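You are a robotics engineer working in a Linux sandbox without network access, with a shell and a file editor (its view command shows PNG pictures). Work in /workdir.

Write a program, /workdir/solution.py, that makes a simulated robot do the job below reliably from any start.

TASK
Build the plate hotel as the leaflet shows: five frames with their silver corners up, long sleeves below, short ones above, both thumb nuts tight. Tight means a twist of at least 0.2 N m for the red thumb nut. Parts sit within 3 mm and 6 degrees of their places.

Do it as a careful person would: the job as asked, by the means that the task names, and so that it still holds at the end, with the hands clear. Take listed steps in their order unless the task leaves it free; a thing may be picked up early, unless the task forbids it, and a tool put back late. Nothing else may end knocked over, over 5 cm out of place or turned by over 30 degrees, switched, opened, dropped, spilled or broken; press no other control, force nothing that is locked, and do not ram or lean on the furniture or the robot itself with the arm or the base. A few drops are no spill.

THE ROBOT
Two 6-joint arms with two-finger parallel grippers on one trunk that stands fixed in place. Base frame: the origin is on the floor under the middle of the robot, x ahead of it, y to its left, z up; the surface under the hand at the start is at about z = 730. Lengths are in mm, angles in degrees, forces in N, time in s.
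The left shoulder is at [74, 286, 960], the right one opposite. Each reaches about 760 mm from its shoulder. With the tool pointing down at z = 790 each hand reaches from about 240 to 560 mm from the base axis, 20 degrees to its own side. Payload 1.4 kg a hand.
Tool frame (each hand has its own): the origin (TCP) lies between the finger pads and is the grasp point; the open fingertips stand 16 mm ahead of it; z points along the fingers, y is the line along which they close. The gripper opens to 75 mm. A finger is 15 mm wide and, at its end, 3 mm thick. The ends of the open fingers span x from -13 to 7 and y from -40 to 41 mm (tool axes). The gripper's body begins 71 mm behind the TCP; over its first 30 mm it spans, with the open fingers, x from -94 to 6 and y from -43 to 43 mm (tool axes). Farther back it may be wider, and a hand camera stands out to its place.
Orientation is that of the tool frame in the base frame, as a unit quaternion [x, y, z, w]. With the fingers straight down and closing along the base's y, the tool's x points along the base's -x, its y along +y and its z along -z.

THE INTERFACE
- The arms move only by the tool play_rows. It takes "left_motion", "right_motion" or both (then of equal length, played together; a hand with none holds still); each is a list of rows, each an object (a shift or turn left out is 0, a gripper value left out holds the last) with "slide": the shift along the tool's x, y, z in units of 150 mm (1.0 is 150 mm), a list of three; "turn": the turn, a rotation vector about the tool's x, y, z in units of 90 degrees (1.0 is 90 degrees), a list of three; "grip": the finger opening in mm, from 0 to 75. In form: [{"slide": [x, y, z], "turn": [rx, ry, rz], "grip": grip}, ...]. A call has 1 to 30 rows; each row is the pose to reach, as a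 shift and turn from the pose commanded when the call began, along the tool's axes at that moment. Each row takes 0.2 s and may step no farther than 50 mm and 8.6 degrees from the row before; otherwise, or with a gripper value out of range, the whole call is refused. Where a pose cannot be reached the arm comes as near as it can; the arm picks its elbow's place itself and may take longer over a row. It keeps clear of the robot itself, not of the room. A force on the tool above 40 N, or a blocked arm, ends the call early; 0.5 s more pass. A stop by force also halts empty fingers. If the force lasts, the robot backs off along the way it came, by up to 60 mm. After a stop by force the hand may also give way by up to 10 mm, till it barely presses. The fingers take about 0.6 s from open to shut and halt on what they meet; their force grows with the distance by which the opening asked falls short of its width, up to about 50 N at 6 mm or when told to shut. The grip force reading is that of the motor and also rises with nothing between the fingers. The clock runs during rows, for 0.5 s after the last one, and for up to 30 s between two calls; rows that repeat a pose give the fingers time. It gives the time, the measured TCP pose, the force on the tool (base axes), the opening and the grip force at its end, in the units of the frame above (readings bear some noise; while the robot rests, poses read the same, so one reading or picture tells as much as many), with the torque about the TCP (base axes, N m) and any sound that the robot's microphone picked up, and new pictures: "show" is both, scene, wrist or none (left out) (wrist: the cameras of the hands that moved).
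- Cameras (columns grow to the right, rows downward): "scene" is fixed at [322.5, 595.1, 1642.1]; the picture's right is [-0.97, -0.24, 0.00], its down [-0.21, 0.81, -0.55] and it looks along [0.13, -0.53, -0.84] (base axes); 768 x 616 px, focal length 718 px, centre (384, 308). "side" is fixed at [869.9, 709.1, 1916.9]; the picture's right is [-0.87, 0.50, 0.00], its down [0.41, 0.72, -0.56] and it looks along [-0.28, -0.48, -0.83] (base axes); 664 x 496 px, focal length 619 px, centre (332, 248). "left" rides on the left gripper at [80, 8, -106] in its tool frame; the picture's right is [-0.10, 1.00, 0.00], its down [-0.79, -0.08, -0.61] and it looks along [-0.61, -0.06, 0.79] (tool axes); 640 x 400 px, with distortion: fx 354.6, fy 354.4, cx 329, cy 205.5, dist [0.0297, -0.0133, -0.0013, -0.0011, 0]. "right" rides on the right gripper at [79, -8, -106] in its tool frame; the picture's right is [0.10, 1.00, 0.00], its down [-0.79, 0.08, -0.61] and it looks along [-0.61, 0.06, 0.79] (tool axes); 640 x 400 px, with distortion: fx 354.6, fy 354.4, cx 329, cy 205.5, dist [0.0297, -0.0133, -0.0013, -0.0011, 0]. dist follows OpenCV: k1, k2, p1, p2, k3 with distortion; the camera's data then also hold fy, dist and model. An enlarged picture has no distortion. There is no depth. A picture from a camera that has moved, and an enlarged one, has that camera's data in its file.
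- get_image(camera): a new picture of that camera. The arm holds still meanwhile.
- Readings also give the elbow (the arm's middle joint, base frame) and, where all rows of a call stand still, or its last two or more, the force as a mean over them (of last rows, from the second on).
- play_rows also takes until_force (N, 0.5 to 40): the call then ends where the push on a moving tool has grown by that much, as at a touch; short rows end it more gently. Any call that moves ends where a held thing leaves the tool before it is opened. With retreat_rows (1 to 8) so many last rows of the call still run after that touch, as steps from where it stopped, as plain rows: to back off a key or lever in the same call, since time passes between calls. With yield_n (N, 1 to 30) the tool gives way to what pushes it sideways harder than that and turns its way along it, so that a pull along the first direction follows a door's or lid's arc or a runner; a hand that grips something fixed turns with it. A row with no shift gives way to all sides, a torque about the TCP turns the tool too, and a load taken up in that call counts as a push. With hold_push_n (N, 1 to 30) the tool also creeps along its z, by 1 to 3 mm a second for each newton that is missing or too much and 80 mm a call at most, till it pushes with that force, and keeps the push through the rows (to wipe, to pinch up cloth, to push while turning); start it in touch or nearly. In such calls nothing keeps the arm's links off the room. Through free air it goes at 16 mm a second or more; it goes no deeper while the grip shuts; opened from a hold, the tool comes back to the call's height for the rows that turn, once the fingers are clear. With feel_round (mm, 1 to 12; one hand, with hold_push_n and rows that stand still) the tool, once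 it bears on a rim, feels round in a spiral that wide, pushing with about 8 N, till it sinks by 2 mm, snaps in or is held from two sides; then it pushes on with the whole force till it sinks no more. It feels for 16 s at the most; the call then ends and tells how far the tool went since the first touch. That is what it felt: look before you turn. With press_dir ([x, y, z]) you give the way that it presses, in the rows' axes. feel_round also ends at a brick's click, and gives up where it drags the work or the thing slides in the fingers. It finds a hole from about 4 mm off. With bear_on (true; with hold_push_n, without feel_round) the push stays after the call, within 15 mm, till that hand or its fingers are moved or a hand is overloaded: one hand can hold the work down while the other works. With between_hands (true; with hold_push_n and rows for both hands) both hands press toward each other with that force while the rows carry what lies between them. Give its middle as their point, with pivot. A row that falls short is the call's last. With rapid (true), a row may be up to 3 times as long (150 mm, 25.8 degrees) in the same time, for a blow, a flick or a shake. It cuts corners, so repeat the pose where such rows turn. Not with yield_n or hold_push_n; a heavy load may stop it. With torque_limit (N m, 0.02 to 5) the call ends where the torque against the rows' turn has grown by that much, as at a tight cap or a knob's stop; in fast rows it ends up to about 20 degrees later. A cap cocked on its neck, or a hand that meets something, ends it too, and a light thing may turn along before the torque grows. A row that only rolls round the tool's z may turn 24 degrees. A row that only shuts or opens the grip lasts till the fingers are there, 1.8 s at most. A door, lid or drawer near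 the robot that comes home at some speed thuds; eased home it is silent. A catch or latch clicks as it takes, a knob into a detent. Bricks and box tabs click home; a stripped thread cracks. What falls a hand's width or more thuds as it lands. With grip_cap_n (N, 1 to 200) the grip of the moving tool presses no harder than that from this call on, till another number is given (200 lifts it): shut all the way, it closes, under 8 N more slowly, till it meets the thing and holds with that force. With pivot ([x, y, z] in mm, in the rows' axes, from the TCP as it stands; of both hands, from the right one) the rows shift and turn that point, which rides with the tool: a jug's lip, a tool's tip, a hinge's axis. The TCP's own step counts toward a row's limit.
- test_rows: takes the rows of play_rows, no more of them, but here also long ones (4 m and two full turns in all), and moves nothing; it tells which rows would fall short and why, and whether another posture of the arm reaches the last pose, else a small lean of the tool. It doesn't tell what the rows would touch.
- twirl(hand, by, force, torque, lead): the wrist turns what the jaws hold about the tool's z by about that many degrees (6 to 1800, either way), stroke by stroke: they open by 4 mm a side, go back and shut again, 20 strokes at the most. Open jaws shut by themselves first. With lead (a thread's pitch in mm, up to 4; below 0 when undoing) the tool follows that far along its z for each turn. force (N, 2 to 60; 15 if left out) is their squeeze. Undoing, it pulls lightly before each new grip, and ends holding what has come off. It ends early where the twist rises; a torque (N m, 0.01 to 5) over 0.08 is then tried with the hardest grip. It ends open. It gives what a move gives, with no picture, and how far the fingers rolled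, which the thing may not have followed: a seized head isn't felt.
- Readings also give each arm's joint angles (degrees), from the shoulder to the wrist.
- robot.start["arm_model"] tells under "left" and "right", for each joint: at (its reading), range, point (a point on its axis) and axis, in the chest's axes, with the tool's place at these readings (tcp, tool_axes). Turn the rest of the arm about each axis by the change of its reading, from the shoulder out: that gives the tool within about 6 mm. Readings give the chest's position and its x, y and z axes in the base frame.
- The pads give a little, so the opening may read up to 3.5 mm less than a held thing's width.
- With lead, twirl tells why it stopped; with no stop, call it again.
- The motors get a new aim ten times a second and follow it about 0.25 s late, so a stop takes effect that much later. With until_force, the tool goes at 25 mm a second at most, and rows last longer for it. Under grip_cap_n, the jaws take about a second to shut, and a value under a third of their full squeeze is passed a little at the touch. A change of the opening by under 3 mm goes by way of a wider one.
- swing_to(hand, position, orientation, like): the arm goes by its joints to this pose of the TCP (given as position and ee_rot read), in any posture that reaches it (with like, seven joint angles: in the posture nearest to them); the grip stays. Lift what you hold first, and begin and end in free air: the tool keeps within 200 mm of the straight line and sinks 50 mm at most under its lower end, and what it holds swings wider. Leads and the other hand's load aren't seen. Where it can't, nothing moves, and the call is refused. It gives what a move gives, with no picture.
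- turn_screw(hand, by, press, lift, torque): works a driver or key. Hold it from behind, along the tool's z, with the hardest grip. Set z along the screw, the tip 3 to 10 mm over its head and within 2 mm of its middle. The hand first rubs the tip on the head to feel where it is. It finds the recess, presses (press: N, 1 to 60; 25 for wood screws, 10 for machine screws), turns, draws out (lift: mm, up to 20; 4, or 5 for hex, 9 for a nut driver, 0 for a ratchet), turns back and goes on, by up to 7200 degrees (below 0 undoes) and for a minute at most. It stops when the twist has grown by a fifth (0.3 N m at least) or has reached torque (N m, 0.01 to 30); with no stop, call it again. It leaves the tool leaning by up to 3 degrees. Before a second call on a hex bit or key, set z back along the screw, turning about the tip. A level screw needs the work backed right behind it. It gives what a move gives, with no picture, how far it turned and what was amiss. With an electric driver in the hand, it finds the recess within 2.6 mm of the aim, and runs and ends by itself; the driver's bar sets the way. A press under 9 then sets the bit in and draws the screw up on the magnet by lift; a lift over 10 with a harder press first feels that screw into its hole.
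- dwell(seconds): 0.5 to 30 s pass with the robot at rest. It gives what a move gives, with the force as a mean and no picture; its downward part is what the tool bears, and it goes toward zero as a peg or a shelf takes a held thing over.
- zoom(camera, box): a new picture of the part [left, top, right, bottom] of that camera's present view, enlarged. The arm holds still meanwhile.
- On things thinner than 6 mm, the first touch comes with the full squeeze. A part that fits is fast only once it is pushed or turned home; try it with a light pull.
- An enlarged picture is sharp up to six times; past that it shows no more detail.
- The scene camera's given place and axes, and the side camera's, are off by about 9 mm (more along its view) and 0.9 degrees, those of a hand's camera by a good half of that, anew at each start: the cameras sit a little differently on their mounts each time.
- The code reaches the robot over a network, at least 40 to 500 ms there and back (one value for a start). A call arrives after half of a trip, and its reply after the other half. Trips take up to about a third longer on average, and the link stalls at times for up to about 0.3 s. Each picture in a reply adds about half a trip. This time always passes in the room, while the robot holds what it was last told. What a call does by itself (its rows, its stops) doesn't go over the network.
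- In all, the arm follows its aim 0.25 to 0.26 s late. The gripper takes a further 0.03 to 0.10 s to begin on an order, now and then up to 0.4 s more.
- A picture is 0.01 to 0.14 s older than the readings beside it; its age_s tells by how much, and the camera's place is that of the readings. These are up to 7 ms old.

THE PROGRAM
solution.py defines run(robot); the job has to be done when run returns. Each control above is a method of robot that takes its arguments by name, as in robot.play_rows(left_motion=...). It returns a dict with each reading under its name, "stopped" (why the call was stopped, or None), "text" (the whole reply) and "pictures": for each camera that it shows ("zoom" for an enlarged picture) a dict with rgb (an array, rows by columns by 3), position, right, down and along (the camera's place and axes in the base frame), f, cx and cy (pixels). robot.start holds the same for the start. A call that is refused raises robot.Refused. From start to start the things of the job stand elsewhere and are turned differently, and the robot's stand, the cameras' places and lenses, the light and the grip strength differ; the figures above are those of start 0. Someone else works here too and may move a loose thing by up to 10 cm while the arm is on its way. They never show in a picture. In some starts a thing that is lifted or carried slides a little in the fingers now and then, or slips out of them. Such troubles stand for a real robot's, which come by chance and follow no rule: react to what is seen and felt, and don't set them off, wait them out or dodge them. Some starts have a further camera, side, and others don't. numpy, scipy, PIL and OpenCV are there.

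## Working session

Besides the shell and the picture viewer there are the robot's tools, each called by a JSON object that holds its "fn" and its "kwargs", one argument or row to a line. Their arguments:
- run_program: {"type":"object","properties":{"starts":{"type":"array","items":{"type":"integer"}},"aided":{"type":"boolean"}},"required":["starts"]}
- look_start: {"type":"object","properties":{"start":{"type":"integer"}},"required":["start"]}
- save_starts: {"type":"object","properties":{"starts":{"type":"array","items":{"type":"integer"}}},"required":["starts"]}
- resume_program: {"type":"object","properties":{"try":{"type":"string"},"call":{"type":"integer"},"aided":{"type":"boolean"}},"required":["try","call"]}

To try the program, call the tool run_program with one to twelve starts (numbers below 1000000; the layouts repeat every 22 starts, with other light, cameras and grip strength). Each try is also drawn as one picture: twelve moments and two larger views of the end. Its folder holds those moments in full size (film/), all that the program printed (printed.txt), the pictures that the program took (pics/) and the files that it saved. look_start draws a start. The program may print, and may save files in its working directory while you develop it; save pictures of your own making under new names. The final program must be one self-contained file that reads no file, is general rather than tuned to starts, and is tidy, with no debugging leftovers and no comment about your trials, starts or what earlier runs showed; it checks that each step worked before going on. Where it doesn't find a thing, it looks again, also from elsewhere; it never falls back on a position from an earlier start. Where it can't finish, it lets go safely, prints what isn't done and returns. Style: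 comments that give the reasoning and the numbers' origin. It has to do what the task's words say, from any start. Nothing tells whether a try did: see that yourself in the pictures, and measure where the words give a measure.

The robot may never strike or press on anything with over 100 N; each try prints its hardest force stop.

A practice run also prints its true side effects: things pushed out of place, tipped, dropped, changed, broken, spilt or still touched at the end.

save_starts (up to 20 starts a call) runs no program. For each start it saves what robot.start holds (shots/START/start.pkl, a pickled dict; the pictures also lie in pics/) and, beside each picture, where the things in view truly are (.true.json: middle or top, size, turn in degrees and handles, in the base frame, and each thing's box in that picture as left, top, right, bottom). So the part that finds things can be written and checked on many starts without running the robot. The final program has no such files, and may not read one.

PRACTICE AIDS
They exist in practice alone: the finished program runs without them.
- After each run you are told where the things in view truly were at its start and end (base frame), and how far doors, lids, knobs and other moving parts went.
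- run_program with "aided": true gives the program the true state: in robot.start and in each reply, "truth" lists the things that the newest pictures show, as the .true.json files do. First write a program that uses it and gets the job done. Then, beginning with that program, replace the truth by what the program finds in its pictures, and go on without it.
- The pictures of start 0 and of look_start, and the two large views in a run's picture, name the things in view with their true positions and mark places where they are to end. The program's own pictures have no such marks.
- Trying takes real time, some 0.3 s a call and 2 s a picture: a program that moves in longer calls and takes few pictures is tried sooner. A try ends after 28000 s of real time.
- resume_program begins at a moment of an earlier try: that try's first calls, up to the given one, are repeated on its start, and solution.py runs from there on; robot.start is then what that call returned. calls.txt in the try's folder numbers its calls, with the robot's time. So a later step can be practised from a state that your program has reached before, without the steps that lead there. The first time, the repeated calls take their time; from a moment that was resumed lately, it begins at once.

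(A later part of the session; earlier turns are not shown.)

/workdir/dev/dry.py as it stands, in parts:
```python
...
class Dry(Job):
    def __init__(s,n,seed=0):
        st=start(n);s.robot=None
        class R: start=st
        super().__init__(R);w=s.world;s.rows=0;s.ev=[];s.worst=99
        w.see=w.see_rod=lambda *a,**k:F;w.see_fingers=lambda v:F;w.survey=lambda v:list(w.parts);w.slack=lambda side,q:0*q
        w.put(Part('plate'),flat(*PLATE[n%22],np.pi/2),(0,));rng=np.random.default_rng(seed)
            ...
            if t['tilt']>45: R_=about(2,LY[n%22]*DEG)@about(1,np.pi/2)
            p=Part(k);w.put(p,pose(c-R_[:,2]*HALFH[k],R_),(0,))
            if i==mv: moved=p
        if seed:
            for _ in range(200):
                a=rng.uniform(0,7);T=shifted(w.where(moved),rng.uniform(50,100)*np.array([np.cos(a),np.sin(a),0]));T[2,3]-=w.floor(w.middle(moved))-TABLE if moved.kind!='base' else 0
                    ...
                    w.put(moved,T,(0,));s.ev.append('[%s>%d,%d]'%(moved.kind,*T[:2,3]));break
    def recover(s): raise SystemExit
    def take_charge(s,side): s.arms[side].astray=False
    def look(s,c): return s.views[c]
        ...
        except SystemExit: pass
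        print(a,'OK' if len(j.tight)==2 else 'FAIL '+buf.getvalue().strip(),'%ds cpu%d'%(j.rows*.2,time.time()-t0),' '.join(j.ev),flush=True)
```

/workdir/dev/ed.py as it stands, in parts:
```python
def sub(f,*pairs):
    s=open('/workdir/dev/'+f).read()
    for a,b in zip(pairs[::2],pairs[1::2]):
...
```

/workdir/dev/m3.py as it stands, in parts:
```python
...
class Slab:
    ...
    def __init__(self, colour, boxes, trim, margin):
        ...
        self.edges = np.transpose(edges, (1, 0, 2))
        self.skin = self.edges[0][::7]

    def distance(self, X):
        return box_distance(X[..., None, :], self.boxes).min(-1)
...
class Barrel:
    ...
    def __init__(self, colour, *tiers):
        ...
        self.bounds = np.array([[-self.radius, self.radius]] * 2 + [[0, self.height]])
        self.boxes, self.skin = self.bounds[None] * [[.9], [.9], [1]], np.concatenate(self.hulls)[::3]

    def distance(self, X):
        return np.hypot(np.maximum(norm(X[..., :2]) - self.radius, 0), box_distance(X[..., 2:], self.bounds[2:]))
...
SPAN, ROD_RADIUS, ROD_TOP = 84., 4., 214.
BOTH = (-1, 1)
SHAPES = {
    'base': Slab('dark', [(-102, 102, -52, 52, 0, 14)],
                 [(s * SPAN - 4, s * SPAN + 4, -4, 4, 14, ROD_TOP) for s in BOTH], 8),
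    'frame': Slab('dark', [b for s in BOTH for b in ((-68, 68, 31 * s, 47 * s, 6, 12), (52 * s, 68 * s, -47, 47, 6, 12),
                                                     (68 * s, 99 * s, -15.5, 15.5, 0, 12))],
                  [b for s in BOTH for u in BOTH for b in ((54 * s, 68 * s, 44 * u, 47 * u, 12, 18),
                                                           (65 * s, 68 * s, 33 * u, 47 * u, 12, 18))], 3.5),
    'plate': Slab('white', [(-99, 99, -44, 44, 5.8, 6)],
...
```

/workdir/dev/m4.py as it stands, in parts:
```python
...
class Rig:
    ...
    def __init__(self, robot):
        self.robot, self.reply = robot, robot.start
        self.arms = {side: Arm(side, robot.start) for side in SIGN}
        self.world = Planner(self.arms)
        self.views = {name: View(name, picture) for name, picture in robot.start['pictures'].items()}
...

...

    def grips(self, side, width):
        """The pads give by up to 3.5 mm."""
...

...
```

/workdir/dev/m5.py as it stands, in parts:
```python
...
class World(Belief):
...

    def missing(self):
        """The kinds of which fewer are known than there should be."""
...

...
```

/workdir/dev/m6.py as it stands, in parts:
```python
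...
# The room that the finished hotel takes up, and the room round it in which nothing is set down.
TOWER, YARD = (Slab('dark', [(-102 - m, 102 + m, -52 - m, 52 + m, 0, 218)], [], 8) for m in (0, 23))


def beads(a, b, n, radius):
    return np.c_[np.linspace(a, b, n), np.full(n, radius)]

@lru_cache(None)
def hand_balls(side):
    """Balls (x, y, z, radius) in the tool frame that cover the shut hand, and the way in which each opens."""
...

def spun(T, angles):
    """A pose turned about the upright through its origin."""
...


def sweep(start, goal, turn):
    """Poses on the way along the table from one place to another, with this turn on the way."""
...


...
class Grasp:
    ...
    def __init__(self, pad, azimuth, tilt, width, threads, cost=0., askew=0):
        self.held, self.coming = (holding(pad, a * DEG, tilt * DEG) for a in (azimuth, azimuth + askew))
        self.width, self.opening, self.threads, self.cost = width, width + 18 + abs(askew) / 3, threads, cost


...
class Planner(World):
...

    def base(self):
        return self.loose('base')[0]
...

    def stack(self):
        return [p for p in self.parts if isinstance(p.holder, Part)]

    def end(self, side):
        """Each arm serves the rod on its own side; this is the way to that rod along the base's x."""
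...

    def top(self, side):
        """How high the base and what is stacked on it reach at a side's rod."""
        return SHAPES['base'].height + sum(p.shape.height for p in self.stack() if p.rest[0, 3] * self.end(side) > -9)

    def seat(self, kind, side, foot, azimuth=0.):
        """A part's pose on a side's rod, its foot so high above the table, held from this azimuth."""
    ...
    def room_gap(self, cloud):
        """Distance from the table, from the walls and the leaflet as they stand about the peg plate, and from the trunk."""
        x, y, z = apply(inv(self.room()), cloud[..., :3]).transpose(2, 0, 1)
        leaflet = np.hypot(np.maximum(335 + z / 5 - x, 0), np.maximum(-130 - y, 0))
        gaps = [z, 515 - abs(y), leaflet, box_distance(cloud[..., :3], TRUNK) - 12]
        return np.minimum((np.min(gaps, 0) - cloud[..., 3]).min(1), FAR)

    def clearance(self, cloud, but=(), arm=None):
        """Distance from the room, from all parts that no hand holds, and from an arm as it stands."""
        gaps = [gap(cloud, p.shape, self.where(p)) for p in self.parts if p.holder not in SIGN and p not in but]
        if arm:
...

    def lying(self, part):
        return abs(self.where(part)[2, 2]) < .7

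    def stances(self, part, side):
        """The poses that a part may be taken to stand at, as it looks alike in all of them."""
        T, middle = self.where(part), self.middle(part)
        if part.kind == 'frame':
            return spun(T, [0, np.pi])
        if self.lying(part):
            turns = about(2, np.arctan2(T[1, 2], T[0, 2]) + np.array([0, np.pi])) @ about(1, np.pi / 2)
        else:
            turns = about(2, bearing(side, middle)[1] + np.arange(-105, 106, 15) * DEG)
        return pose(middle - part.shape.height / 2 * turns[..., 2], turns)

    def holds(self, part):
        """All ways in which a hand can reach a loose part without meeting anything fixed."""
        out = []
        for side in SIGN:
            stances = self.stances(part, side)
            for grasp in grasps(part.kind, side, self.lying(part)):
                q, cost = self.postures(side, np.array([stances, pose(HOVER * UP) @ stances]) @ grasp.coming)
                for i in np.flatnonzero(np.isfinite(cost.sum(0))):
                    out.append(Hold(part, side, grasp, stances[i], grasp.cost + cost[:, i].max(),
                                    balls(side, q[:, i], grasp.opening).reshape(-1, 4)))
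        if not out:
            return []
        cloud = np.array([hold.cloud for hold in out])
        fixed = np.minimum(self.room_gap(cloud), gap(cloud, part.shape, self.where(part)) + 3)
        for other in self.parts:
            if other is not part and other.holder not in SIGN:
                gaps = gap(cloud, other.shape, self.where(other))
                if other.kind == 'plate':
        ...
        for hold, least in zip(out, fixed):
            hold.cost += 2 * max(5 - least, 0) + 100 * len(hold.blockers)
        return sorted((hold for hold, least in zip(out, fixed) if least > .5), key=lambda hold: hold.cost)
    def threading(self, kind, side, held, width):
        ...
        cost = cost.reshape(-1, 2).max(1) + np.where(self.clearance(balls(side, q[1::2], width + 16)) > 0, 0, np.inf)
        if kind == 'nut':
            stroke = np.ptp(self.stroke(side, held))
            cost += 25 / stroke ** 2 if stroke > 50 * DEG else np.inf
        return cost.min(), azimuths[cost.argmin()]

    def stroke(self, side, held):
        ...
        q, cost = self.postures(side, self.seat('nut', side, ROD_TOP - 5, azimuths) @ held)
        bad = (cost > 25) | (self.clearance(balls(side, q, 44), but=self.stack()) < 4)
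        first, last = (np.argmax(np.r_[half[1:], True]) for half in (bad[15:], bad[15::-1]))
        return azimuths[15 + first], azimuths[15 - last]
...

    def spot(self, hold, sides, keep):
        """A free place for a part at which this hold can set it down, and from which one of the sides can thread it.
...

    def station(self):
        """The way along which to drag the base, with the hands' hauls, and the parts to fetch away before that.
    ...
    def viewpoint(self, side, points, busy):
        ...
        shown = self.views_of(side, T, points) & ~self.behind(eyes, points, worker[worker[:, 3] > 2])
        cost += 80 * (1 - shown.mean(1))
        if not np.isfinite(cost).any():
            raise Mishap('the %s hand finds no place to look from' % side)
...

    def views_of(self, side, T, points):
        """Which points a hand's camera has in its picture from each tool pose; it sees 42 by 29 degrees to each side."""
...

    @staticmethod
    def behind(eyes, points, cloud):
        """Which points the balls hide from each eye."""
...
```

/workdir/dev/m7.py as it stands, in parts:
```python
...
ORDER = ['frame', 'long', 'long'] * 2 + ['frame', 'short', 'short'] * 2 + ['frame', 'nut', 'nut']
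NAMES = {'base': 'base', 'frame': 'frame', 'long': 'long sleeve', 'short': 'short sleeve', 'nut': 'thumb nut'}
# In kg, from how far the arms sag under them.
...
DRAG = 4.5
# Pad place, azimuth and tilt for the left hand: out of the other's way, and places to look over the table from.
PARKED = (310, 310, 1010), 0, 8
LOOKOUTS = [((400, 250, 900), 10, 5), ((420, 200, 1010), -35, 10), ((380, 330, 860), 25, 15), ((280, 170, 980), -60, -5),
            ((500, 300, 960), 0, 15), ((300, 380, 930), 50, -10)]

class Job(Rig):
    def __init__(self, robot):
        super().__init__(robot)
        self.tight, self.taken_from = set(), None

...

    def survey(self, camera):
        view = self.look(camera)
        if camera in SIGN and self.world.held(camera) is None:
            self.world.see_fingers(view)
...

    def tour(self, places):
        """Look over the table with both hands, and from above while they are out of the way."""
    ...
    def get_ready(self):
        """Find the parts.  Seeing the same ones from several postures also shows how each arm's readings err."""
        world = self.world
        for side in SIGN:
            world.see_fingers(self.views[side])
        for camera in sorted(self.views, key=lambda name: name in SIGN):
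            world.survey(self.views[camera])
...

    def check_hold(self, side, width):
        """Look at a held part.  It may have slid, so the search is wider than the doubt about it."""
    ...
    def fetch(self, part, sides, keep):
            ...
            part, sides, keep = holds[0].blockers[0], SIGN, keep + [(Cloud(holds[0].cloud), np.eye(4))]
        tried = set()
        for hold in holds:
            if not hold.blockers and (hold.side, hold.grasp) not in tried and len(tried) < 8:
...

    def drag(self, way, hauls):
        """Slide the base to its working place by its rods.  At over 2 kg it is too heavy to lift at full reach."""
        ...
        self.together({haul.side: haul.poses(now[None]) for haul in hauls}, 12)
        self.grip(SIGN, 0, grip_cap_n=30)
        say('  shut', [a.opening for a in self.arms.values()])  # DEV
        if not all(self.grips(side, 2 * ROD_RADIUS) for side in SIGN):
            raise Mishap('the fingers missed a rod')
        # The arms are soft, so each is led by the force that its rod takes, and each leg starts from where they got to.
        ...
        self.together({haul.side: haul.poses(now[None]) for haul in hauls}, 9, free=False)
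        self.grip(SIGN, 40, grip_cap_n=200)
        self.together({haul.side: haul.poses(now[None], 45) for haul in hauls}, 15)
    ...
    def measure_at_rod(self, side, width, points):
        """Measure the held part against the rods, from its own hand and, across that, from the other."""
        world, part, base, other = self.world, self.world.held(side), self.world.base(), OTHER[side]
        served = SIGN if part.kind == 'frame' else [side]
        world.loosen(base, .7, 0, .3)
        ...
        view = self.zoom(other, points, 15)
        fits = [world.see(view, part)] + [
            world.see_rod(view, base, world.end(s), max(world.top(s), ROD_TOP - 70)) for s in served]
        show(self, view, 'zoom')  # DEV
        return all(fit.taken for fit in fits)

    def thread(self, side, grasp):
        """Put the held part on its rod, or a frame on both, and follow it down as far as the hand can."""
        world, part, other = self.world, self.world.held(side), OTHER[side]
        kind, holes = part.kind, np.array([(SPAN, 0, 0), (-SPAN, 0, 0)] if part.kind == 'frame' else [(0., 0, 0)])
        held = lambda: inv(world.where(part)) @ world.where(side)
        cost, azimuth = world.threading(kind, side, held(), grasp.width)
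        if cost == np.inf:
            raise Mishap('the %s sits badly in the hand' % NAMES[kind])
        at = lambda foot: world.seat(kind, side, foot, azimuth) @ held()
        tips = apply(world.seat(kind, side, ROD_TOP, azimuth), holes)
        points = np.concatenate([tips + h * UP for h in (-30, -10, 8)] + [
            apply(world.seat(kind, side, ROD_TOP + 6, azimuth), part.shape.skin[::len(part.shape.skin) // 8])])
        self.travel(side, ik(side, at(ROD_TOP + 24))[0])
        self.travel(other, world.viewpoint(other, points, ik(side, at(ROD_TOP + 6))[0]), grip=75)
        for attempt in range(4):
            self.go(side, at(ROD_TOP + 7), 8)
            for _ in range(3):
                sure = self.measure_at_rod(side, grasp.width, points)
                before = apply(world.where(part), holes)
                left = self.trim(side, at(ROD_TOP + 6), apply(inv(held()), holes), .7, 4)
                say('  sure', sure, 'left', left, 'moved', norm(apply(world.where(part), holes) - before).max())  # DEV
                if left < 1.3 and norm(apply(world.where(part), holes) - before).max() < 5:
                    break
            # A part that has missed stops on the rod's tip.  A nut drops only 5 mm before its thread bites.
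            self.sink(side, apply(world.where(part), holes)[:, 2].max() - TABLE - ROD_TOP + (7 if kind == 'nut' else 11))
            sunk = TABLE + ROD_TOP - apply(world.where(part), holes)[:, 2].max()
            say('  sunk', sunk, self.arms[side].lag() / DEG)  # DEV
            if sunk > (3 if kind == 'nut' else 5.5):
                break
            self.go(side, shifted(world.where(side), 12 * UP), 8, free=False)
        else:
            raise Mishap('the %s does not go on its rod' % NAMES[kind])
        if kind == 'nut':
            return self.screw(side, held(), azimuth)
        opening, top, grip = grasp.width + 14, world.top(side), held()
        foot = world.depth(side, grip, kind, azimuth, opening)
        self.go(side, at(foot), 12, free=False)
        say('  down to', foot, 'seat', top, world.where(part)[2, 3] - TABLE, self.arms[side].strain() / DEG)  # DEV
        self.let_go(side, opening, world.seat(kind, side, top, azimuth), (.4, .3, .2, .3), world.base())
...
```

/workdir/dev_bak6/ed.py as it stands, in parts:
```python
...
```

```bash
cd /workdir/dev; python3 - <<'EOF'
import sys
sys.path.insert(0,'/workdir/dev')
from ed import *
sub('m6.py',"""TOWER, YARD = (Slab('dark', [(-102 - m, 102 + m, -52 - m, 52 + m, 0, 218)], [], 8) for m in (0, 23))
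""","""TOWER, YARD = (Slab('dark', [(-102 - m, 102 + m, -52 - m, 52 + m, 0, 218)], [], 8) for m in (0, 23))
# A stacked frame together with the space under it, which no hand is to enter.
STOREY = Slab('dark', [(-68, 68, -47, 47, -40, 12), (-99, 99, -15.5, 15.5, -40, 12)], SILVER_CORNERS, 8)
""")
sub('m3.py',"""BOTH = (-1, 1)
SHAPES""","""BOTH = (-1, 1)
SILVER_CORNERS = [b for s in BOTH for u in BOTH for b in ((54 * s, 68 * s, 44 * u, 47 * u, 12, 18),
                                                          (65 * s, 68 * s, 33 * u, 47 * u, 12, 18))]
SHAPES""","""(68 * s, 99 * s, -15.5, 15.5, 0, 12))],
                  [b for s in BOTH for u in BOTH for b in ((54 * s, 68 * s, 44 * u, 47 * u, 12, 18),
                                                           (65 * s, 68 * s, 33 * u, 47 * u, 12, 18))], 3.5),""",
"""(68 * s, 99 * s, -15.5, 15.5, 0, 12))], SILVER_CORNERS, 3.5),""")
between('m6.py','def spun(T','def sweep','')
between('m6.py','@lru_cache(None)\ndef grasps','    def base(self):','''def pitch_of(T):
    """How a part at T rests, as its turn about its own y: 0 upright, 90 or 270 lying, 180 on its head."""
    return round(np.arctan2(-T[2, 0], T[2, 2]) / (90 * DEG)) % 4 * 90


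@lru_cache(None)
def grasps(kind, side, pitch):
    """A tilted hand reaches farther and can follow a part farther down its rod, but its camera hangs lower."""
    if kind == 'frame':
        # Across an ear and the short bar behind it, a frame can't droop and the rod passes between the
        # fingers.  The other grasps only serve to fetch it; one that comes askew turns the frame as it shuts.
        spots = [((75.5, 0, 11), 47, a) for a in (-90, 90)] + [
            ((x, y, z), width, a) for x, y, z, width in ((-38, 39, 10, 16), (0, 39, 10, 16), (38, 39, 10, 16), (86, 0, 8, 31))
            for a in (0, 180)]
        return [Grasp(pad, azimuth, tilt, width, azimuth == -90 * SIGN[side] and not askew,
                      abs(tilt - 38) / 3 + abs(askew) + (width != 47) * abs(pad[0]) / 4, askew)
                for pad, width, azimuth in spots for tilt in (22, 28, 34, 40, 45, 50) for askew in (0, -16, 16)
                if (tilt > 40 or not askew) and pitch == 0]
    width, height = 2 * SHAPES[kind].radius, {'long': 28, 'short': 15, 'nut': 13}[kind]
    if pitch == 0:
        # At the very end of its reach the hand takes a sleeve by its top, with the very tips.
        return [Grasp((0, 0, height), 0, tilt, width, True, abs(tilt - 37) / 2) for tilt in (15, 22, 28, 33, 38, 44, 50, 56)] + [
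            Grasp((-2, 0, SHAPES[kind].height - 4), 0, tilt, width, False, tilt / 2) for tilt in (54, 58, 61)]
    if kind != 'nut':
        return [Grasp((0, 0, height), 0, tilt, width, tilt <= 100, abs(tilt - 75) / 3) for tilt in range(60, 141, 10)]
    # At the table a hand can tilt from -38 to 55 degrees, which is just enough to give a nut a quarter turn.
    return [Grasp((0, 0, 5.5 if pitch == 180 else 11.5), 0, pitch + tilt, width, False) for tilt in (-38, -35, 0, 30, 52, 55)]


class Hold:
    """One way to take a part that stands at `stance`: its cost, the arm's balls, the parts in the way."""

    def __init__(self, part, side, grasp, stance, cost, cloud):
        self.part, self.side, self.grasp, self.stance, self.cost, self.cloud = part, side, grasp, stance, cost, cloud
        self.pose, self.blockers, self.shut_in = stance @ grasp.coming, [], False

    def resembles(self, other):
        apart = self.pose - other.pose
        return self.side == other.side and norm(apart[:3, 3]) < 25 and abs(apart[:3, :3]).max() < .2

    def can_rest(self, pitch):
        """Whether the hand's tilt allows it to set the part down at this pitch."""
        return pitch == pitch_of(self.stance) or -39 * DEG < wrap(self.grasp.tilt - pitch * DEG) < 56 * DEG


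class Planner(World):
    """Chooses grasps, places, viewpoints and ways by reach and by clearance."""

    def __init__(self, arms):
        super().__init__(arms)
        self.failed_holds, self.failed_views = [], []

''')
sub('m6.py',"""        self.width, self.opening, self.threads, self.cost = width, width + 18 + abs(askew) / 3, threads, cost
""","""        self.width, self.opening = width, width + 18 + abs(askew) / 3
        self.tilt, self.threads, self.cost = tilt * DEG, threads, cost
""",
"""    def stack(self):
        return [p for p in self.parts if isinstance(p.holder, Part)]

""",'''    def solid(self, part):
        """A part as an obstacle: a shape and its pose."""
        return STOREY if part.kind == 'frame' and part in self.stack() else part.shape, self.where(part)

''',
'''    def top(self, side):
        """How high the base and what is stacked on it reach at a side's rod."""
        return SHAPES['base'].height + sum(p.shape.height for p in self.stack() if p.rest[0, 3] * self.end(side) > -9)
''','''    def threaded(self, side):
        return [p for p in self.stack() if p.rest[0, 3] * self.end(side) > -9]

    def top(self, side):
        """How high the base and what is stacked on it reach at a side's rod."""
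        return SHAPES['base'].height + sum(p.shape.height for p in self.threaded(side))
''',
"""        x, y, z = apply(inv(self.room()), cloud[..., :3]).transpose(2, 0, 1)
        leaflet = np.hypot(np.maximum(335 + z / 5 - x, 0), np.maximum(-130 - y, 0))
        gaps = [z, 515 - abs(y), leaflet, box_distance(cloud[..., :3], TRUNK) - 12]
""","""        gaps = [cloud[..., 2] - TABLE, box_distance(cloud[..., :3], TRUNK) - 12]
        if self.room() is not None:
            x, y, z = apply(inv(self.room()), cloud[..., :3]).transpose(2, 0, 1)
            gaps += [515 - abs(y), np.hypot(np.maximum(335 + z / 5 - x, 0), np.maximum(-130 - y, 0))]
""",
"gaps = [gap(cloud, p.shape, self.where(p)) for p in self.parts if p.holder not in SIGN","gaps = [gap(cloud, *self.solid(p)) for p in self.parts if p.holder not in SIGN",
"gaps = gap(cloud, other.shape, self.where(other))","gaps = gap(cloud, *self.solid(other))")
between('m6.py','    def lying(self, part):','        if not out:','''    def stances(self, part, side):
        """The poses that a part may be taken to stand at, as it looks alike in all of them."""
        T, middle = self.where(part), self.middle(part)
        if part.kind == 'frame':
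            return T @ pose(R=about(2, np.array([0, np.pi])))
        if abs(T[2, 2]) < .7:
            turn = about(2, np.arctan2(T[1, 2], T[0, 2])) @ about(1, np.pi / 2)
            turns = np.array([turn, turn @ about(2 if part.kind == 'nut' else 0, np.pi)])
        else:
            turns = about(2, bearing(side, middle)[1] + np.arange(-105, 106, 15) * DEG) @ about(1, np.pi * (T[2, 2] < 0))
        return pose(middle - part.shape.height / 2 * turns[..., 2], turns)

    def holds(self, part):
        """All ways in which a hand can reach a loose part without meeting anything fixed."""
        out = []
        for side in SIGN:
            every = self.stances(part, side)
            for pitch in set(map(pitch_of, every)):
                stances = every[[pitch_of(T) == pitch for T in every]]
                for grasp in grasps(part.kind, side, pitch):
                    q, cost = self.postures(side, np.array([stances, pose(HOVER * UP) @ stances]) @ grasp.coming)
                    for i in np.flatnonzero(np.isfinite(cost.sum(0))):
                        out.append(Hold(part, side, grasp, stances[i], grasp.cost + cost[:, i].max(),
                                        balls(side, q[:, i], grasp.opening).reshape(-1, 4)))
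''')
sub('m6.py',"hold.cost += 2 * max(5 - least, 0) + 100 * len(hold.blockers)","hold.cost += 2 * max(5 - least, 0) + 100 * len(hold.blockers) + 40 * sum(map(hold.resembles, self.failed_holds))",
"""        if kind == 'nut':
            stroke = np.ptp(self.stroke(side, held))
            cost += 25 / stroke ** 2 if stroke > 50 * DEG else np.inf
""","",
"""        bad = (cost > 25) | (self.clearance(balls(side, q, 44), but=self.stack()) < 4)
""","""        nuts = [p for p in self.stack() if p.kind == 'nut']
        bad = (cost > 25) | (self.clearance(balls(side, q, 44), but=nuts) < 4)
""")
between('m6.py','    def spot(self, hold','    def station(self):','''    def handy(self, part, sides):
        """Whether one of the sides can take a part and thread it, or any hand can stand a lying nut up."""
        if part.kind == 'nut' and self.where(part)[2, 2] < .7:
            return any(hold.can_rest(0) and hold.cost < 60 for hold in self.fetching(part))
        return min(self.best_hold(part, side)[0] for side in sides) < 90

    def spot(self, hold, pitch, sides, keep):
        """A free place at which this hold can set its part down at a pitch, and at which it is handy for the sides.

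        `keep` lists further shapes, with their poses, that it has to stay clear of."""
        part, side, lying = hold.part, hold.side, pitch % 180
        rise = part.shape.radius if lying else part.shape.height / 2
        grid = np.stack(np.meshgrid(np.arange(220, 640, 20.), np.arange(-480, 481, 20.), TABLE + rise), -1).reshape(-1, 3)
        poses = pose(grid[self.on_table(grid, 25), None], about(2, np.arange(24) * 15 * DEG) @ about(1, pitch * DEG))
        poses = poses.reshape(-1, 4, 4) @ pose(-part.shape.height / 2 * UP)
        q, cost = self.postures(side, poses @ hold.grasp.held)
        cost += self.postures(side, pose(HOVER * UP) @ poses @ hold.grasp.held)[1] / 4
        # A part is easiest to take some 420 mm from the shoulder, a frame across the arm, a lying sleeve along it.
        for served in sides:
            distance, direction = bearing(served, poses[:, :3, 3])
            axis = poses[:, :2, 2 if lying else 1]
            askew = abs(wrap(np.arctan2(axis[:, 1], axis[:, 0]) - direction, np.pi)) / DEG
            cost += (abs(distance - 420) / 5 + askew / 3 * bool(lying or part.kind == 'frame')) / len(sides)
        cost += norm(poses[:, :3, 3] - hold.stance[:3, 3]) / 40
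        poses, q, cost = (a[np.isfinite(cost)] for a in (poses, q, cost))
        skin = spread(part.shape.skin, poses)
        others = keep + [(p.shape, self.where(p)) for p in self.parts if p.holder is None and p is not part]
        free = np.min([gap(skin, *other) for other in others], 0)
        cost += (FAR - free) + np.where((free > 14) & self.on_table(skin[..., :3], 15).all(1), 0, np.inf)
        order = np.argsort(cost)[:min(np.isfinite(cost).sum(), 600)]
        order = order[self.clearance(balls(side, q[order], hold.grasp.opening), but=[part]) > .5]
        # Places that differ little from one that has been tried are passed over.
        was, tried = part.rest, []
        axis = 0 if part.kind == 'frame' else 2
        try:
            for T in poses[order]:
                if len(tried) < 30 and not any(norm((T - old)[:3, 3]) < 25 and norm((T - old)[:3, axis]) < .3 for old in tried):
                    part.rest = T @ inv(twist(self.x[self.slots[part]]))
                    if self.handy(part, sides):
                        return T
                    tried.append(T)
        finally:
            part.rest = was
        return None

''')
sub('m6.py',"""        cost += 80 * (1 - shown.mean(1))
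""","""        cost += 80 * (1 - shown.mean(1)) + 30 * sum(norm(eyes - eye) < 90 for eye in self.failed_views)
""")
EOF
grep -n "spun\|lying(" m6.py m7.py
```

```text
(no output)
```

```bash
cd /workdir/dev; python3 - <<'EOF'
import sys
sys.path.insert(0,'/workdir/dev')
from ed import *
sub('m5.py','''    def missing(self):''','''    def lose(self, part):
        self.forget(part)
        self.fallen.add(part.kind)

    def missing(self):''')
sub('m6.py','''    def views_of(self, side, T, points):''','''    def distrust(self, side):
        """Have later viewpoints keep away from where a hand's camera is now."""
        self.failed_views.append(apply(self.where(side), self.mounts[side][:3, 3]))

    def views_of(self, side, T, points):''',
'''    def seat(self, kind''','''    def due(self):
        """The sides whose rods are ready for the next part."""
        return [side for side in SIGN if self.top(side) <= self.top(OTHER[side])]

    def seat(self, kind''')
sub('m7.py',"NAMES = {'base'","NAMES = {'plate': 'peg plate', 'base'",
"""# Pad place, azimuth""","""# The rods' pitch in mm, and how high a nut's foot is when its thread first bites; both were measured on the kit.
THREAD, BITE = 1.25, ROD_TOP - 5
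# The twist in N m at which a nut counts as tight: the 0.2 that is asked for, and the reading's noise on top.
TIGHT = .28
# So many steps may pass without a part being fitted; a mishap counts four.
PATIENCE = 32
# Pad place, azimuth""",
"((500, 300, 960), 0, 15), ((300, 380, 930), 50, -10)]","((500, 300, 960), 0, 15), ((300, 380, 930), 50, -10), ((560, 200, 930), -60, 25), ((290, 200, 880), -85, 5)]",
"self.tight, self.taken_from = set(), None","self.tight, self.hold, self.searched = set(), None, False")
between('m7.py','    def tour(self, places):','    @staticmethod\n    def unsure','''    def look_from(self, side, place):
        q = self.posture(side, place)
        if self.world.clearance(balls(side, q[None], 75), arm=OTHER[side])[0] > 25:
            self.travel(side, q, grip=75)
            self.survey(side)

    def get_ready(self):
        """Find the parts.  Seeing the same ones from several postures also shows how each arm's readings err."""
        world = self.world
        for side in SIGN:
            world.see_fingers(self.views[side])
        for camera in sorted(self.views, key=lambda name: name in SIGN):
            world.survey(self.views[camera])
            show(self, self.views[camera])  # DEV
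        self.park(*SIGN)
        for side in SIGN:
            for place in LOOKOUTS[:4]:
                self.look_from(side, place)
            self.park(side)
        for camera in self.views:
            self.survey(camera)

    def search(self, kind):
        """Look for what is missing: on the rods, where a part may have slipped on, then all over the table."""
        world = self.world
        for side in world.due()[:1 if kind == 'frame' else 2] if kind in world.fallen else ():
            if kind in world.missing():
                self.find_on_rod(Part(kind), side, BITE if kind == 'nut' else world.top(side))
        for place, side in product(LOOKOUTS, SIGN):
            if world.missing():
                self.look_from(side, place)
            for camera in set(self.views) - set(SIGN) if world.missing() else ():
                self.survey(camera)
        self.searched = True

    # -- taking and setting down

    def take(self, hold):
        """Pick a part up, and measure how it sits in the hand."""
        world, part, side, grasp, self.hold = self.world, hold.part, hold.side, hold.grasp, hold
        say('take', part.kind, side, hold.stance[:3, 3], 'cost', hold.cost, 'tilt', np.arccos(-(hold.stance @ grasp.coming)[2, 2]) / DEG, 'width', grasp.width, 'pitch', pitch_of(hold.stance))  # DEV
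        self.park(OTHER[side])
        self.travel(side, ik(side, shifted(hold.pose, HOVER * UP))[0], grip=grasp.opening)
        world.loosen(part, 3, .3, 3, .3)
        view = self.look(side)
        if part not in self.survey(side, view):
            world.forget(part)
            raise Mishap('the %s is not where it was' % NAMES[part.kind])
        if part.kind in ('frame', 'nut') and world.turned_over(view, part):
            raise Mishap('the %s lies the other way up' % NAMES[part.kind])
        stance = min(world.stances(part, side), key=lambda T: norm(norm((T - hold.stance)[:3, :3])))
        if norm(stance[:3, 3] - hold.stance[:3, 3]) > 12 or abs(stance - hold.stance)[:3, :3].max() > .2:
            raise Mishap('the %s has been moved' % NAMES[part.kind])
        hold.stance, T = stance, stance @ grasp.coming
        self.go(side, shifted(T, 9 * UP), 20)
        self.go(side, T, 5)
        # A finger that touches a standing sleeve 4 mm before the other would tip it over.
        if self.trim(side, T, [PAD], 1.2, 3, (.8, .8, 1)) > 3.5:
            raise Mishap('the fingers do not get round the %s' % NAMES[part.kind])
        if not self.shut([side], grasp.width):
            say('  shut', self.arms[side].opening)  # DEV
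            raise Mishap('the fingers missed the %s' % NAMES[part.kind])
        say('  shut', self.arms[side].opening, self.reply[side + '_gripper_force'])  # DEV
        # The fingers centre the part between them; along their pads it stays where it stood.
        off = (apply(inv(world.where(side)), apply(T, PAD)) - PAD) * [1, 0, 1]
        world.put(part, world.where(side) @ pose(off) @ inv(grasp.held), self.unsure(part, 1), side)
        self.arms[side].load = MASS[part.kind] * GRAVITY, part.rest[:3, 3]
        self.go(side, shifted(world.where(side), 15 * UP), 8)
        self.go(side, shifted(T, HOVER * UP), 20)
        self.check_hold(side, grasp.width)

''')
between('m7.py','    def survey(self, camera):','        if camera in SIGN and','''    def survey(self, camera, view=None):
        view = view or self.look(camera)
''')
between('m7.py','    def grips(self, side, width):','    def check_hold','')
between('m7.py','        tried = set()\n        for hold in holds:','    def drag(self','''        # A nut that has fallen over is first stood up, by quarter turns, for whichever hand.
        sides = SIGN if part.kind == 'nut' and world.where(part)[2, 2] < .7 else sides
        for pitch in (0, 90, 270):
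            tried = set()
            for hold in holds:
                if not hold.blockers and hold.can_rest(pitch) and (hold.side, hold.grasp) not in tried and len(tried) < 8:
                    tried.add((hold.side, hold.grasp))
                    T = world.spot(hold, pitch, sides, keep)
                    if T is not None:
                        say('fetch to', T[:3, 3], yaw_of(T) / DEG, pitch)  # DEV
                        self.take(hold)
                        return self.set_down(hold.side, T, hold.grasp.opening)
        raise Mishap('a %s cannot be fetched' % NAMES[part.kind])

''')
sub('m7.py',"""        self.grip(SIGN, 0, grip_cap_n=30)
        say('  shut', [a.opening for a in self.arms.values()])  # DEV
        if not all(self.grips(side, 2 * ROD_RADIUS) for side in SIGN):
""","""        if not self.shut(SIGN, 2 * ROD_RADIUS, 30):
""","self.grip(SIGN, 40, grip_cap_n=200)","self.grip(SIGN, 40)",
"""        fits = [world.see(view, part)] + [
            world.see_rod(view, base, world.end(s), max(world.top(s), ROD_TOP - 70)) for s in served]
        show(self, view, 'zoom')  # DEV
        return all(fit.taken for fit in fits)
""","""        seen = world.see(view, part).taken
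        rods = [world.see_rod(view, base, world.end(s), max(world.top(s), ROD_TOP - 70)).taken for s in served]
        show(self, view, 'zoom')  # DEV
        return seen and any(rods)
""",
'''        """Measure the held part against the rods, from its own hand and, across that, from the other."""''',
'''        """Measure the held part against the rods, from its own hand and, across that, from the other.

        Tells whether the other hand's enlarged picture showed the part with a rod."""''')
between('m7.py','    def thread(self, side, grasp):',None,'''    def thread(self, side, grasp):
        """Put the held part on its rod, or a frame on both, and follow it down as far as the hand can."""
        world, part, other = self.world, self.world.held(side), OTHER[side]
        kind, holes = part.kind, np.array([(SPAN, 0, 0), (-SPAN, 0, 0)] if part.kind == 'frame' else [(0., 0, 0)])
        held = lambda: inv(world.where(part)) @ world.where(side)
        cost, azimuth = world.threading(kind, side, held(), grasp.width)
        if cost == np.inf:
            raise Mishap('the %s sits badly in the hand' % NAMES[kind])
        at = lambda foot: world.seat(kind, side, foot, azimuth) @ held()
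        over_tip = lambda: apply(world.where(part), holes)[:, 2].max() - TABLE - ROD_TOP
        tips = apply(world.seat(kind, side, ROD_TOP, azimuth), holes)
        points = np.concatenate([tips + h * UP for h in (-30, -10, 8)] + [
            apply(world.seat(kind, side, ROD_TOP + 6, azimuth), part.shape.marks)])

        def lined_up():
            """Measure and trim in turn.  The chamfers catch a rod from 2.5 mm off; half of that is left for the measuring."""
            for _ in range(4):
                if not self.measure_at_rod(side, grasp.width, points):
                    return False
                before = apply(world.where(part), holes)
                left = self.trim(side, at(ROD_TOP + 6), apply(inv(held()), holes), .7, 4)
                say('  left', left, 'moved', norm(apply(world.where(part), holes) - before).max())  # DEV
                if left < 1.3 and norm(apply(world.where(part), holes) - before).max() < 5:
                    break
            return left < 2.5

        self.travel(side, ik(side, at(ROD_TOP + 24))[0])
        for _ in range(4):
            self.travel(other, world.viewpoint(other, points, ik(side, at(ROD_TOP + 6))[0]), grip=75)
            self.go(side, at(ROD_TOP + 7), 8)
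            if lined_up():
                # A part that has missed stops on the rod's tip.  A nut drops only 5 mm before its thread bites.
                self.sink(side, over_tip() + (7 if kind == 'nut' else 11))
                say('  sunk', -over_tip(), self.arms[side].lag() / DEG)  # DEV
                if over_tip() < (-3 if kind == 'nut' else -5.5):
                    break
            self.go(side, shifted(world.where(side), (18 - over_tip()) * UP), 8, free=False)
            self.take_charge(side)
            world.distrust(other)
        else:
            raise Mishap('the %s does not go on its rod' % NAMES[kind])
        opening, grip, seat = grasp.width + 14, held(), BITE if kind == 'nut' else world.top(side)
        if kind == 'nut':
            # A first turn, with a light push, starts the thread, so that the nut can't wobble when it is let go.
            start, azimuth = azimuth, min(azimuth, max(world.stroke(side, grip)[1], azimuth - 60 * DEG))
            self.shut([side], grasp.width, 20)
            self.turn(side, grip, BITE - 3, start, azimuth, free=False)
        else:
            foot = world.depth(side, grip, kind, azimuth, opening)
            self.go(side, at(foot), 12, free=False)
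            say('  down to', foot, 'seat', seat, world.where(part)[2, 3] - TABLE, self.arms[side].strain() / DEG)  # DEV
        self.let_go(side, opening, world.seat(kind, side, seat), (.4, .3, .2, .3), world.base())
        self.go(side, world.seat(kind, side, ROD_TOP + 12 + 8 * (kind == 'nut'), azimuth) @ grip, 20, free=False)
        if self.find_on_rod(part, side, seat) is None:
            raise Mishap('the %s is not seen on its seat' % NAMES[kind])

    def find_on_rod(self, part, side, foot):
        """Look for a part on a side's rod with its foot about so high.  Gives the height found, or None and loses it."""
        world = self.world
        world.put(part, world.seat(part.kind, side, foot), (.4, 1.5, .2, .3), world.base())
        for camera in (OTHER[side], side):
            points = apply(world.where(part), part.shape.marks)
            self.travel(camera, world.viewpoint(camera, points, world.joints(OTHER[camera])), grip=75)
            world.loosen(world.base(), 1, 0, .5)
            view = self.look(camera)
            world.see(view, world.base())
            seen = world.see(view, part, .55).taken
            show(self, view, 'confirm')  # DEV
            if seen:
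                say('  found at', world.where(part)[2, 3] - TABLE, foot)  # DEV
                return world.where(part)[2, 3] - TABLE
            world.distrust(camera)
        world.lose(part)
        return None

    # -- the nuts

    def turn(self, side, held, foot, a, b, **options):
        """Swing a hand round its rod from one azimuth to another, as if it held a nut with its foot so high."""
        azimuths = np.linspace(a, b, int(abs(b - a) / (7.5 * DEG)) + 2)[1:]
        self.follow({side: ik(side, self.world.seat('nut', side, foot, azimuths) @ held)[0]}, **options)

    def screw(self, nut, side):
        """Turn a nut down stroke by stroke, till the pads slip on it at a twist that is high enough.

        twirl would need the tool upright over the rod, which is out of reach."""
        world, seat, width = self.world, self.world.top(side) - nut.shape.height, 2 * nut.shape.radius
        held = max((holding((0, 0, 13.5), 0, tilt * DEG) for tilt in (30, 38, 22, 46)),
                   key=lambda held: round(np.ptp(world.stroke(side, held)), 3))
        first, last = world.stroke(side, held)
        if first - last < 30 * DEG:
            raise Mishap('the %s hand has no room to turn its nut' % side)
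        middle, foot = min(first, last + 55 * DEG), max(world.where(nut)[2, 3] - TABLE, seat)
        say('screw', side, first / DEG, last / DEG, foot, np.arccos(-held[2, 2]) / DEG)  # DEV
        self.park(OTHER[side])
        self.travel(side, ik(side, world.seat('nut', side, foot + 28, middle) @ held)[0], grip=width + 15)
        world.loosen(world.base(), 1, 0, .5)
        view = self.look(side)
        self.survey(side, view)
        if not world.see(view, nut, .5).taken and self.find_on_rod(nut, side, foot) is None:
            raise Mishap('the thumb nut is not on its rod')
        self.travel(side, ik(side, world.seat('nut', side, foot + 28, middle) @ held)[0], grip=width + 15)
        self.go(side, world.seat('nut', side, foot, middle) @ held, 10)
        # The joints' friction shows in the torque that is read, so a stroke with open fingers gives its zero.
        self.turn(side, held, foot, middle, last)
        zero, squeeze, twists = self.reply[side + '_wrist_torque'][2], 38, [0]
        while min(twists[-2:]) < TIGHT:
            if len(twists) > 60:
                raise Mishap('the thumb nut does not get tight')
            # Long strokes with a light grip run it down.  Near its seat they are short and the grip is firm:
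            # the pads slip at about 0.011 N m for each newton, which keeps the thread from being stripped.
            start = first if foot > seat else middle
            self.turn(side, held, foot, last, start)
            if not self.shut([side], width, 20 if foot > seat else squeeze):
                raise Mishap('the fingers missed the thumb nut')
            self.turn(side, held, foot - .5, start, last, free=False)
            twists.append(self.reply[side + '_wrist_torque'][2] - zero)
            say('  turned', foot, self.arms[side].opening, self.reply[side + '_gripper_force'], untwist(inv(world.seat('nut', side, foot, last)) @ world.where(side) @ inv(held)) / np.repeat([1, DEG], 3), 'twist', twists[-1], zero)  # DEV
            squeeze += 6 * (foot <= seat and TIGHT / 2 < twists[-1] < TIGHT)
            # The pads give and creep, so the nut follows only nine tenths of a stroke.
            foot = max(foot - .9 * THREAD * (start - last) / (2 * np.pi), seat)
            world.put(nut, world.seat('nut', side, foot), (.3, 1, 0, .3), world.base())
            self.grip([side], width + 15)
        self.turn(side, held, foot, last, middle)
        self.go(side, shifted(world.where(side), 30 * UP), 15)
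        found = self.find_on_rod(nut, side, seat)
        if found is None or found > seat + 2.5:
            raise Mishap('the thumb nut is not seen down on the frame')
        self.tight.add(side)

    # -- the whole

    def step(self):
        """Do the next thing: tighten a nut, look for what is missing, make room, move the base, fetch a part or fit one."""
        world, self.hold = self.world, None
        self.survey('scene')
        for side in SIGN:
            # Rows are shifts from the last command, so an error in that would stay; each step starts afresh.
            self.arms[side].astray = True
            for part in world.threaded(side):
                if part.kind == 'nut' and side not in self.tight:
                    return self.screw(part, side)
        kind = ORDER[len(world.stack())]
        lacking = [NAMES[needed] for needed in (*SINGLE, kind) if not world.loose(needed)]
        if world.missing() and not self.searched:
            return self.search(kind)
        if lacking:
            raise Mishap('no %s is to be found' % lacking[0])
        way, hauls, chores = world.station()
        keep = [(YARD, T) for T in (way[::2] if hauls else way[:1])]
        if chores:
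            return self.fetch(chores[0], SIGN, keep)
        if hauls:
            return self.drag(way, hauls)
        best = {(part, side): world.best_hold(part, side) for part in world.loose(kind) for side in SIGN}
        # Of parts that come in pairs, each arm takes first what the other could not use.
        worth = lambda part, side: (min(best[part, side][0], 200) + norm(world.middle(part) - root(side)) / 50
                                    - (kind != 'frame') * min(best[part, OTHER[side]][0], 200) / 3)
        part, side = min(product(world.loose(kind), world.due()), key=lambda pair: worth(*pair))
        hold = best[part, side][1]
        if hold is None:
            return self.fetch(part, [side], keep)
        if hold.blockers:
            return self.fetch(hold.blockers[0], SIGN, keep + [(Cloud(hold.cloud), np.eye(4))])
        self.take(hold)
        self.thread(side, hold.grasp)

    def recover(self):
        """Get both hands free and empty: a part that is still held goes back to where it was taken."""
        world = self.world
        for side, arm in self.arms.items():
            if world.held(side) and arm.opening < 9:
                world.lose(world.held(side))
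            if not world.held(side):
                arm.load = NO_LOAD
            self.take_charge(side)
            if not world.held(side) and arm.opening < 50:
                self.grip([side], arm.opening + 18)
        for side, arm in self.arms.items():
            part = world.held(side)
            if part:
                skin = spread(part.shape.skin, world.where(part)[None])
                low = TABLE + ROD_TOP + 15 - skin[..., 2].min()
                if low > 0 and gap(skin, TOWER, world.where(world.base()))[0] < 1:
                    self.go(side, shifted(world.where(side), low * UP), 12, free=False)
                self.set_down(side, self.hold.stance, arm.opening + 18)
        self.park(*SIGN)

    def attempt(self, action):
        """Whether an action went without a mishap."""
        try:
            action()
            return True
        except (Mishap, self.robot.Refused) as mishap:
            print('At %.0f s: %s.' % (self.reply['t'], mishap))
            say('MISHAP', mishap)  # DEV
            self.world.failed_holds += [self.hold] if self.hold and action == self.step else []
            self.searched = False
            return False

    def lower(self, side):
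        """Bring what a hand holds straight down till it rests on something."""
        world = self.world
        part = world.held(side)
        height = apply(world.where(part), part.shape.skin)[:, 2].min() - TABLE
        self.go(side, shifted(world.where(side), -height * UP), 10, free=False, until_force=15)

    def build(self):
        progress = lambda: len(self.world.stack()) + len(self.tight)
        fine, patience = self.attempt(self.get_ready), PATIENCE
        while len(self.tight) < 2 and patience > 0:
            keep_state(self, fine)  # DEV
            before = progress()
            fine = self.attempt(self.step if fine else self.recover)
            patience -= 1 if fine else 4
            if progress() > before:
                patience, self.world.failed_views = PATIENCE, []
        if not self.attempt(self.recover):
            for side in SIGN:
                if self.world.held(side):
                    self.attempt(lambda: self.lower(side))
                    self.attempt(lambda: self.grip([side], 75))
                    self.world.lose(self.world.held(side))
            self.attempt(self.recover)

    def report(self):
        undone = ['%s (part %d of %d) not fitted' % (NAMES[kind], i + 1, len(ORDER))
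                  for i, kind in enumerate(ORDER) if i >= len(self.world.stack())]
        undone += ['%s thumb nut not tight' % side for side in SIGN if side not in self.tight]
        print('Not done: %s.' % '; '.join(undone) if undone else 'The plate hotel is built and both thumb nuts are tight.')


def run(robot):
    job = Job(counted(robot))  # DEV
    try:  # DEV
        job.build()  # DEV
        job.report()  # DEV
    except SystemExit:  # DEV
        pass  # DEV
    finally:  # DEV
        finish(job)  # DEV
    return  # DEV
    job = Job(robot)
    job.build()
    job.report()
''')
sub('m3.py',"        self.skin = self.edges[0][::7]\n","        self.skin = self.edges[0][::7]\n        self.marks = self.skin[::len(self.skin) // 8]\n",
"        self.boxes, self.skin = self.bounds[None] * [[.9], [.9], [1]], np.concatenate(self.hulls)[::3]\n",
"        self.boxes, self.skin = self.bounds[None] * [[.9], [.9], [1]], np.concatenate(self.hulls)[::3]\n        self.marks = self.skin[::len(self.skin) // 8]\n")
sub('m4.py',"""        self.robot, self.reply = robot, robot.start
""","""        self.robot, self.reply = robot, robot.start
        if restore(self): return  # DEV
""")
sub('m7.py',"""        self.tight, self.hold, self.searched = set(), None, False""","""        if hasattr(self, 'tight'): return  # DEV
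        self.tight, self.hold, self.searched = set(), None, False""",
"""        world = self.world
        for side in SIGN:
            world.see_fingers(self.views[side])""","""        world = self.world
        if world.parts: return resumed(self)  # DEV
        for side in SIGN:
            world.see_fingers(self.views[side])""")
open('dbg.py','a').write('''
import sys,types,copy
CALLS=[0]
class counted:
    def __init__(s,r): s.r=r
    def __getattr__(s,n):
        v=getattr(s.r,n)
        if n in('start','Refused'): return v
        def f(**k):
            CALLS[0]+=1;return v(**k)
        return f
def as_module():
    m=types.ModuleType('sol');m.__dict__.update(globals());sys.modules['sol']=m
    for c in list(globals().values()):
        if isinstance(c,type) and c.__name__ in('Arm','Planner','Part','View','Slab','Barrel','Hold','Grasp'): c.__module__='sol'
def keep_state(job,fine):
    if job.robot.__class__.__name__!='counted': return
    as_module();d={k:v for k,v in vars(job).items() if k not in('robot','reply')}
    d['views']={k:copy.copy(v) for k,v in job.views.items()}
    for v in d['views'].values(): v.rgb,v.mixes=None,{}
    say('STATE',CALLS[0],len(job.world.stack()),fine)
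    pickle.dump((d,CALLS[0],fine),open('state_%d.pkl'%CALLS[0],'wb'))
    if os.path.exists('/workdir/dev/stop') or os.path.exists('stop'): raise SystemExit
def restore(job):
    if not job.reply['t']>0: return False
    as_module();d,CALLS[0],job.was_fine=pickle.load(open(open('/workdir/dev/resume.txt').read().strip(),'rb'));vars(job).update(d)
    for p in job.world.parts: p.shape=SHAPES[p.kind]
    return True
def resumed(job):
    if os.path.exists('/workdir/dev/hook.py'): exec(open('/workdir/dev/hook.py').read(),globals());hook(job)
    if not job.was_fine: job.recover()
''')
EOF
python3 - <<'EOF'
import sys
sys.path.insert(0,'/workdir/dev')
from ed import *
sub('dry.py',"""        st=start(n);s.robot=None
        class R: start=st
        super().__init__(R);w=s.world;s.rows=0;s.ev=[];s.worst=99
""","""        st=start(n)
        class R: start=st;Refused=KeyboardInterrupt
        super().__init__(R);w=s.world;s.rows=0;s.ev=[];s.worst=99;w.turned_over=lambda *a:False;s.tw=0
""","        if seed:\n","        s.ready=False\n        if seed:\n",
"    def recover(s): raise SystemExit\n","""    def get_ready(s):
        s.park(*SIGN)
        for side in SIGN:
            for place in LOOKOUTS: s.look_from(side,place)
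            s.park(side)
    def attempt(s,a):
        ok=super().attempt(a)
        if not ok:
            s.ev.append('!')
            if s.ev.count('!')>4: raise SystemExit
        return ok
    def turn(s,side,held,foot,a,b,**o):
        super().turn(side,held,foot,a,b,**o);s.reply={**s.reply,side+'_wrist_torque':[0,0,.4*(s.arms[side].opening<30 and foot<202.1)]}
    def screw(s,nut,side): s.width=27.2;super().screw(nut,side)
""",
"""            p=Part(k);w.put""","""            if k=='nut' and NUT: rng2=np.random.default_rng(n+i+NUT[0]);pit=rng2.choice([90,180]);R_=about(2,rng2.uniform(0,7))@about(1,pit*DEG);c[2]+=5.6*(pit==90);s.ev.append('[nut%d]'%pit)
            p=Part(k);w.put""",
"LY={0:0","NUT=[int(os.environ['NUT'])] if 'NUT' in os.environ else []\nLY={0:0",
"'OK' if len(j.tight)==2 else 'FAIL '+buf.getvalue().strip()","'OK' if len(j.tight)==2 else 'FAIL',' '.join(set(l.split(':')[1] for l in buf.getvalue().splitlines()))")
EOF
export OMP_NUM_THREADS=1; (python3 dry.py 9 3 > /tmp/a.txt 2>&1 &  NUT=1 python3 dry.py 2 21 > /tmp/b.txt 2>&1; wait); cat /tmp/a.txt /tmp/b.txt
```

```text
9 OK  887s cpu33 (Ll38) Lf34 Rl38 Ll38 Rf34 Rl38 Ll38 Lf34 Rs38 Ls38 Rf40 Rs38 Ls38 (Rf40) Lf34 Rn38 Ln38
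3 FAIL  there is no clear way for the right arm. 568s cpu35 Lf40 Rl38 Ll38 Rf34 Rl38 Ll38 Lf40 Rs38 Ls38 (Rf40) Lf40 Rs38 Ls38 (Rf50) (!) (Rf50) (!) (Rf50) (!) (Rf50) (!) (Rf50) (!) (Rf50) (!) (Rf50) (!)
2 OK  989s cpu28 [nut180] [nut90] (Rl56) BASE525,0,-90@90,90 Lf34 Rl38 Ll38 Rf34 Rl38 Ll38 Lf40 Ls38 Rs38 Rf40 Ls50 Rs44 Lf40 (Rn0) (Ln52) Ln38 (Rn38) (Ln38) Rn38
21 FAIL  a long sleeve cannot be fetched. 230s cpu19 [nut180] [nut180] Lf34 Ll38 Rl38 Rf34 (Ll33) Rl38 ! ! ! ! !
```

```bash
cd /workdir/dev; export OMP_NUM_THREADS=1; grep -v "trim\|pic\|left \|sunk\|shut\|found\|down to" /tmp/dry_3.txt | tail -12 | cut -c1-200; python3 lay.py 3; python3 lay.py 21;  grep -v "trim\|pic\|left \|sunk\|shut\|found\|down to" /tmp/dry_21.txt | tail -14 | head -8| cut -c1-200; grep take /tmp/dry_21.txt
```

```text
 508.2 station 0 [496. -67.] -87.0 22.17 best 22.17 stay 22.17 []
 508.2 fetch to [ 460. -420.  730.] 90.0 0
 508.2 take frame right [ 747. -194.  730.] cost 184.58 tilt 50.0 width 16 pitch 0
 518.8 MISHAP there is no clear way for the right arm
 528.2 station 0 [496. -67.] -87.0 22.17 best 22.17 stay 22.17 []
 528.2 fetch to [ 460. -420.  730.] 90.0 0
 528.2 take frame right [ 747. -194.  730.] cost 224.58 tilt 50.0 width 16 pitch 0
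 538.8 MISHAP there is no clear way for the right arm
 548.2 station 0 [496. -67.] -87.0 22.17 best 22.17 stay 22.17 []
 548.2 fetch to [ 460. -420.  730.] 90.0 0
 548.2 take frame right [ 747. -194.  730.] cost 264.58 tilt 50.0 width 16 pitch 0
 558.8 MISHAP there is no clear way for the right arm
3 base 496,-67,837 y-87; long 371,-167,756 y71; long 647,-97,750 y-158; long 417,70,750 y19; long 358,-22,756 y-100; frame 593,267,739 y77; frame 747,-194,739 y-1; frame 456,199,739 y-89; frame 481,-382,739 y174; frame 320,197,739 y-104; nut 472,-225,738 y82; nut 488,-274,738 y-92; short 341,-302,742 y128; short 537,103,742 y-43; short 281,-184,742 y-60; short 287,-286,742 y108
21 base 455,30,837 y-90; long 648,54,750 y-112; long 367,48,750 y77; long 566,25,750 y-27; long 307,49,756 y-53; frame 543,307,739 y-104; frame 592,-205,739 y-16; frame 399,258,739 y-93; frame 412,-252,739 y-88; frame 283,286,739 y-91; nut 317,-94,738 y112; nut 319,-182,738 y19; short 237,58,742 y-155; short 344,127,748 y-70; short 225,-70,742 y-138; short 432,-107,742 y9
 193.2 station 0 [455.  30.] -90.0 0.0 best 0.0 stay 0.0 []
 193.2 take long right [ 380. -140.  730.] cost 2.0 tilt 38.0 width 18.0 pitch 0
 216.0    sink short -0.4 [ 0.   -2.3   0.05  0.13 -0.    0.  ]
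 216.0    sink short -0.4 [ 0.   -2.3   0.05  0.13 -0.    0.  ]
 224.2 station 0 [455.  30.] -90.0 0.0 best 0.0 stay 0.0 []
 224.2 MISHAP a long sleeve cannot be fetched
 230.4 station 0 [455.  30.] -90.0 0.0 best 0.0 stay 0.0 []
 230.4 MISHAP a long sleeve cannot be fetched
  54.6 take frame left [399. 258. 730.] cost 6.74 tilt 34.0 width 47 pitch 0
  81.6 take long left [307.  49. 736.] cost 2.33 tilt 38.0 width 18.0 pitch 0
 111.8 take long right [367.  48. 730.] cost 1.78 tilt 38.0 width 18.0 pitch 0
 140.0 take frame right [ 412. -252.  730.] cost 6.62 tilt 34.0 width 47 pitch 0
 170.6 take long left [566.  25. 730.] cost 9.89 tilt 33.0 width 18.0 pitch 0
 193.2 take long right [ 380. -140.  730.] cost 2.0 tilt 38.0 width 18.0 pitch 0
```

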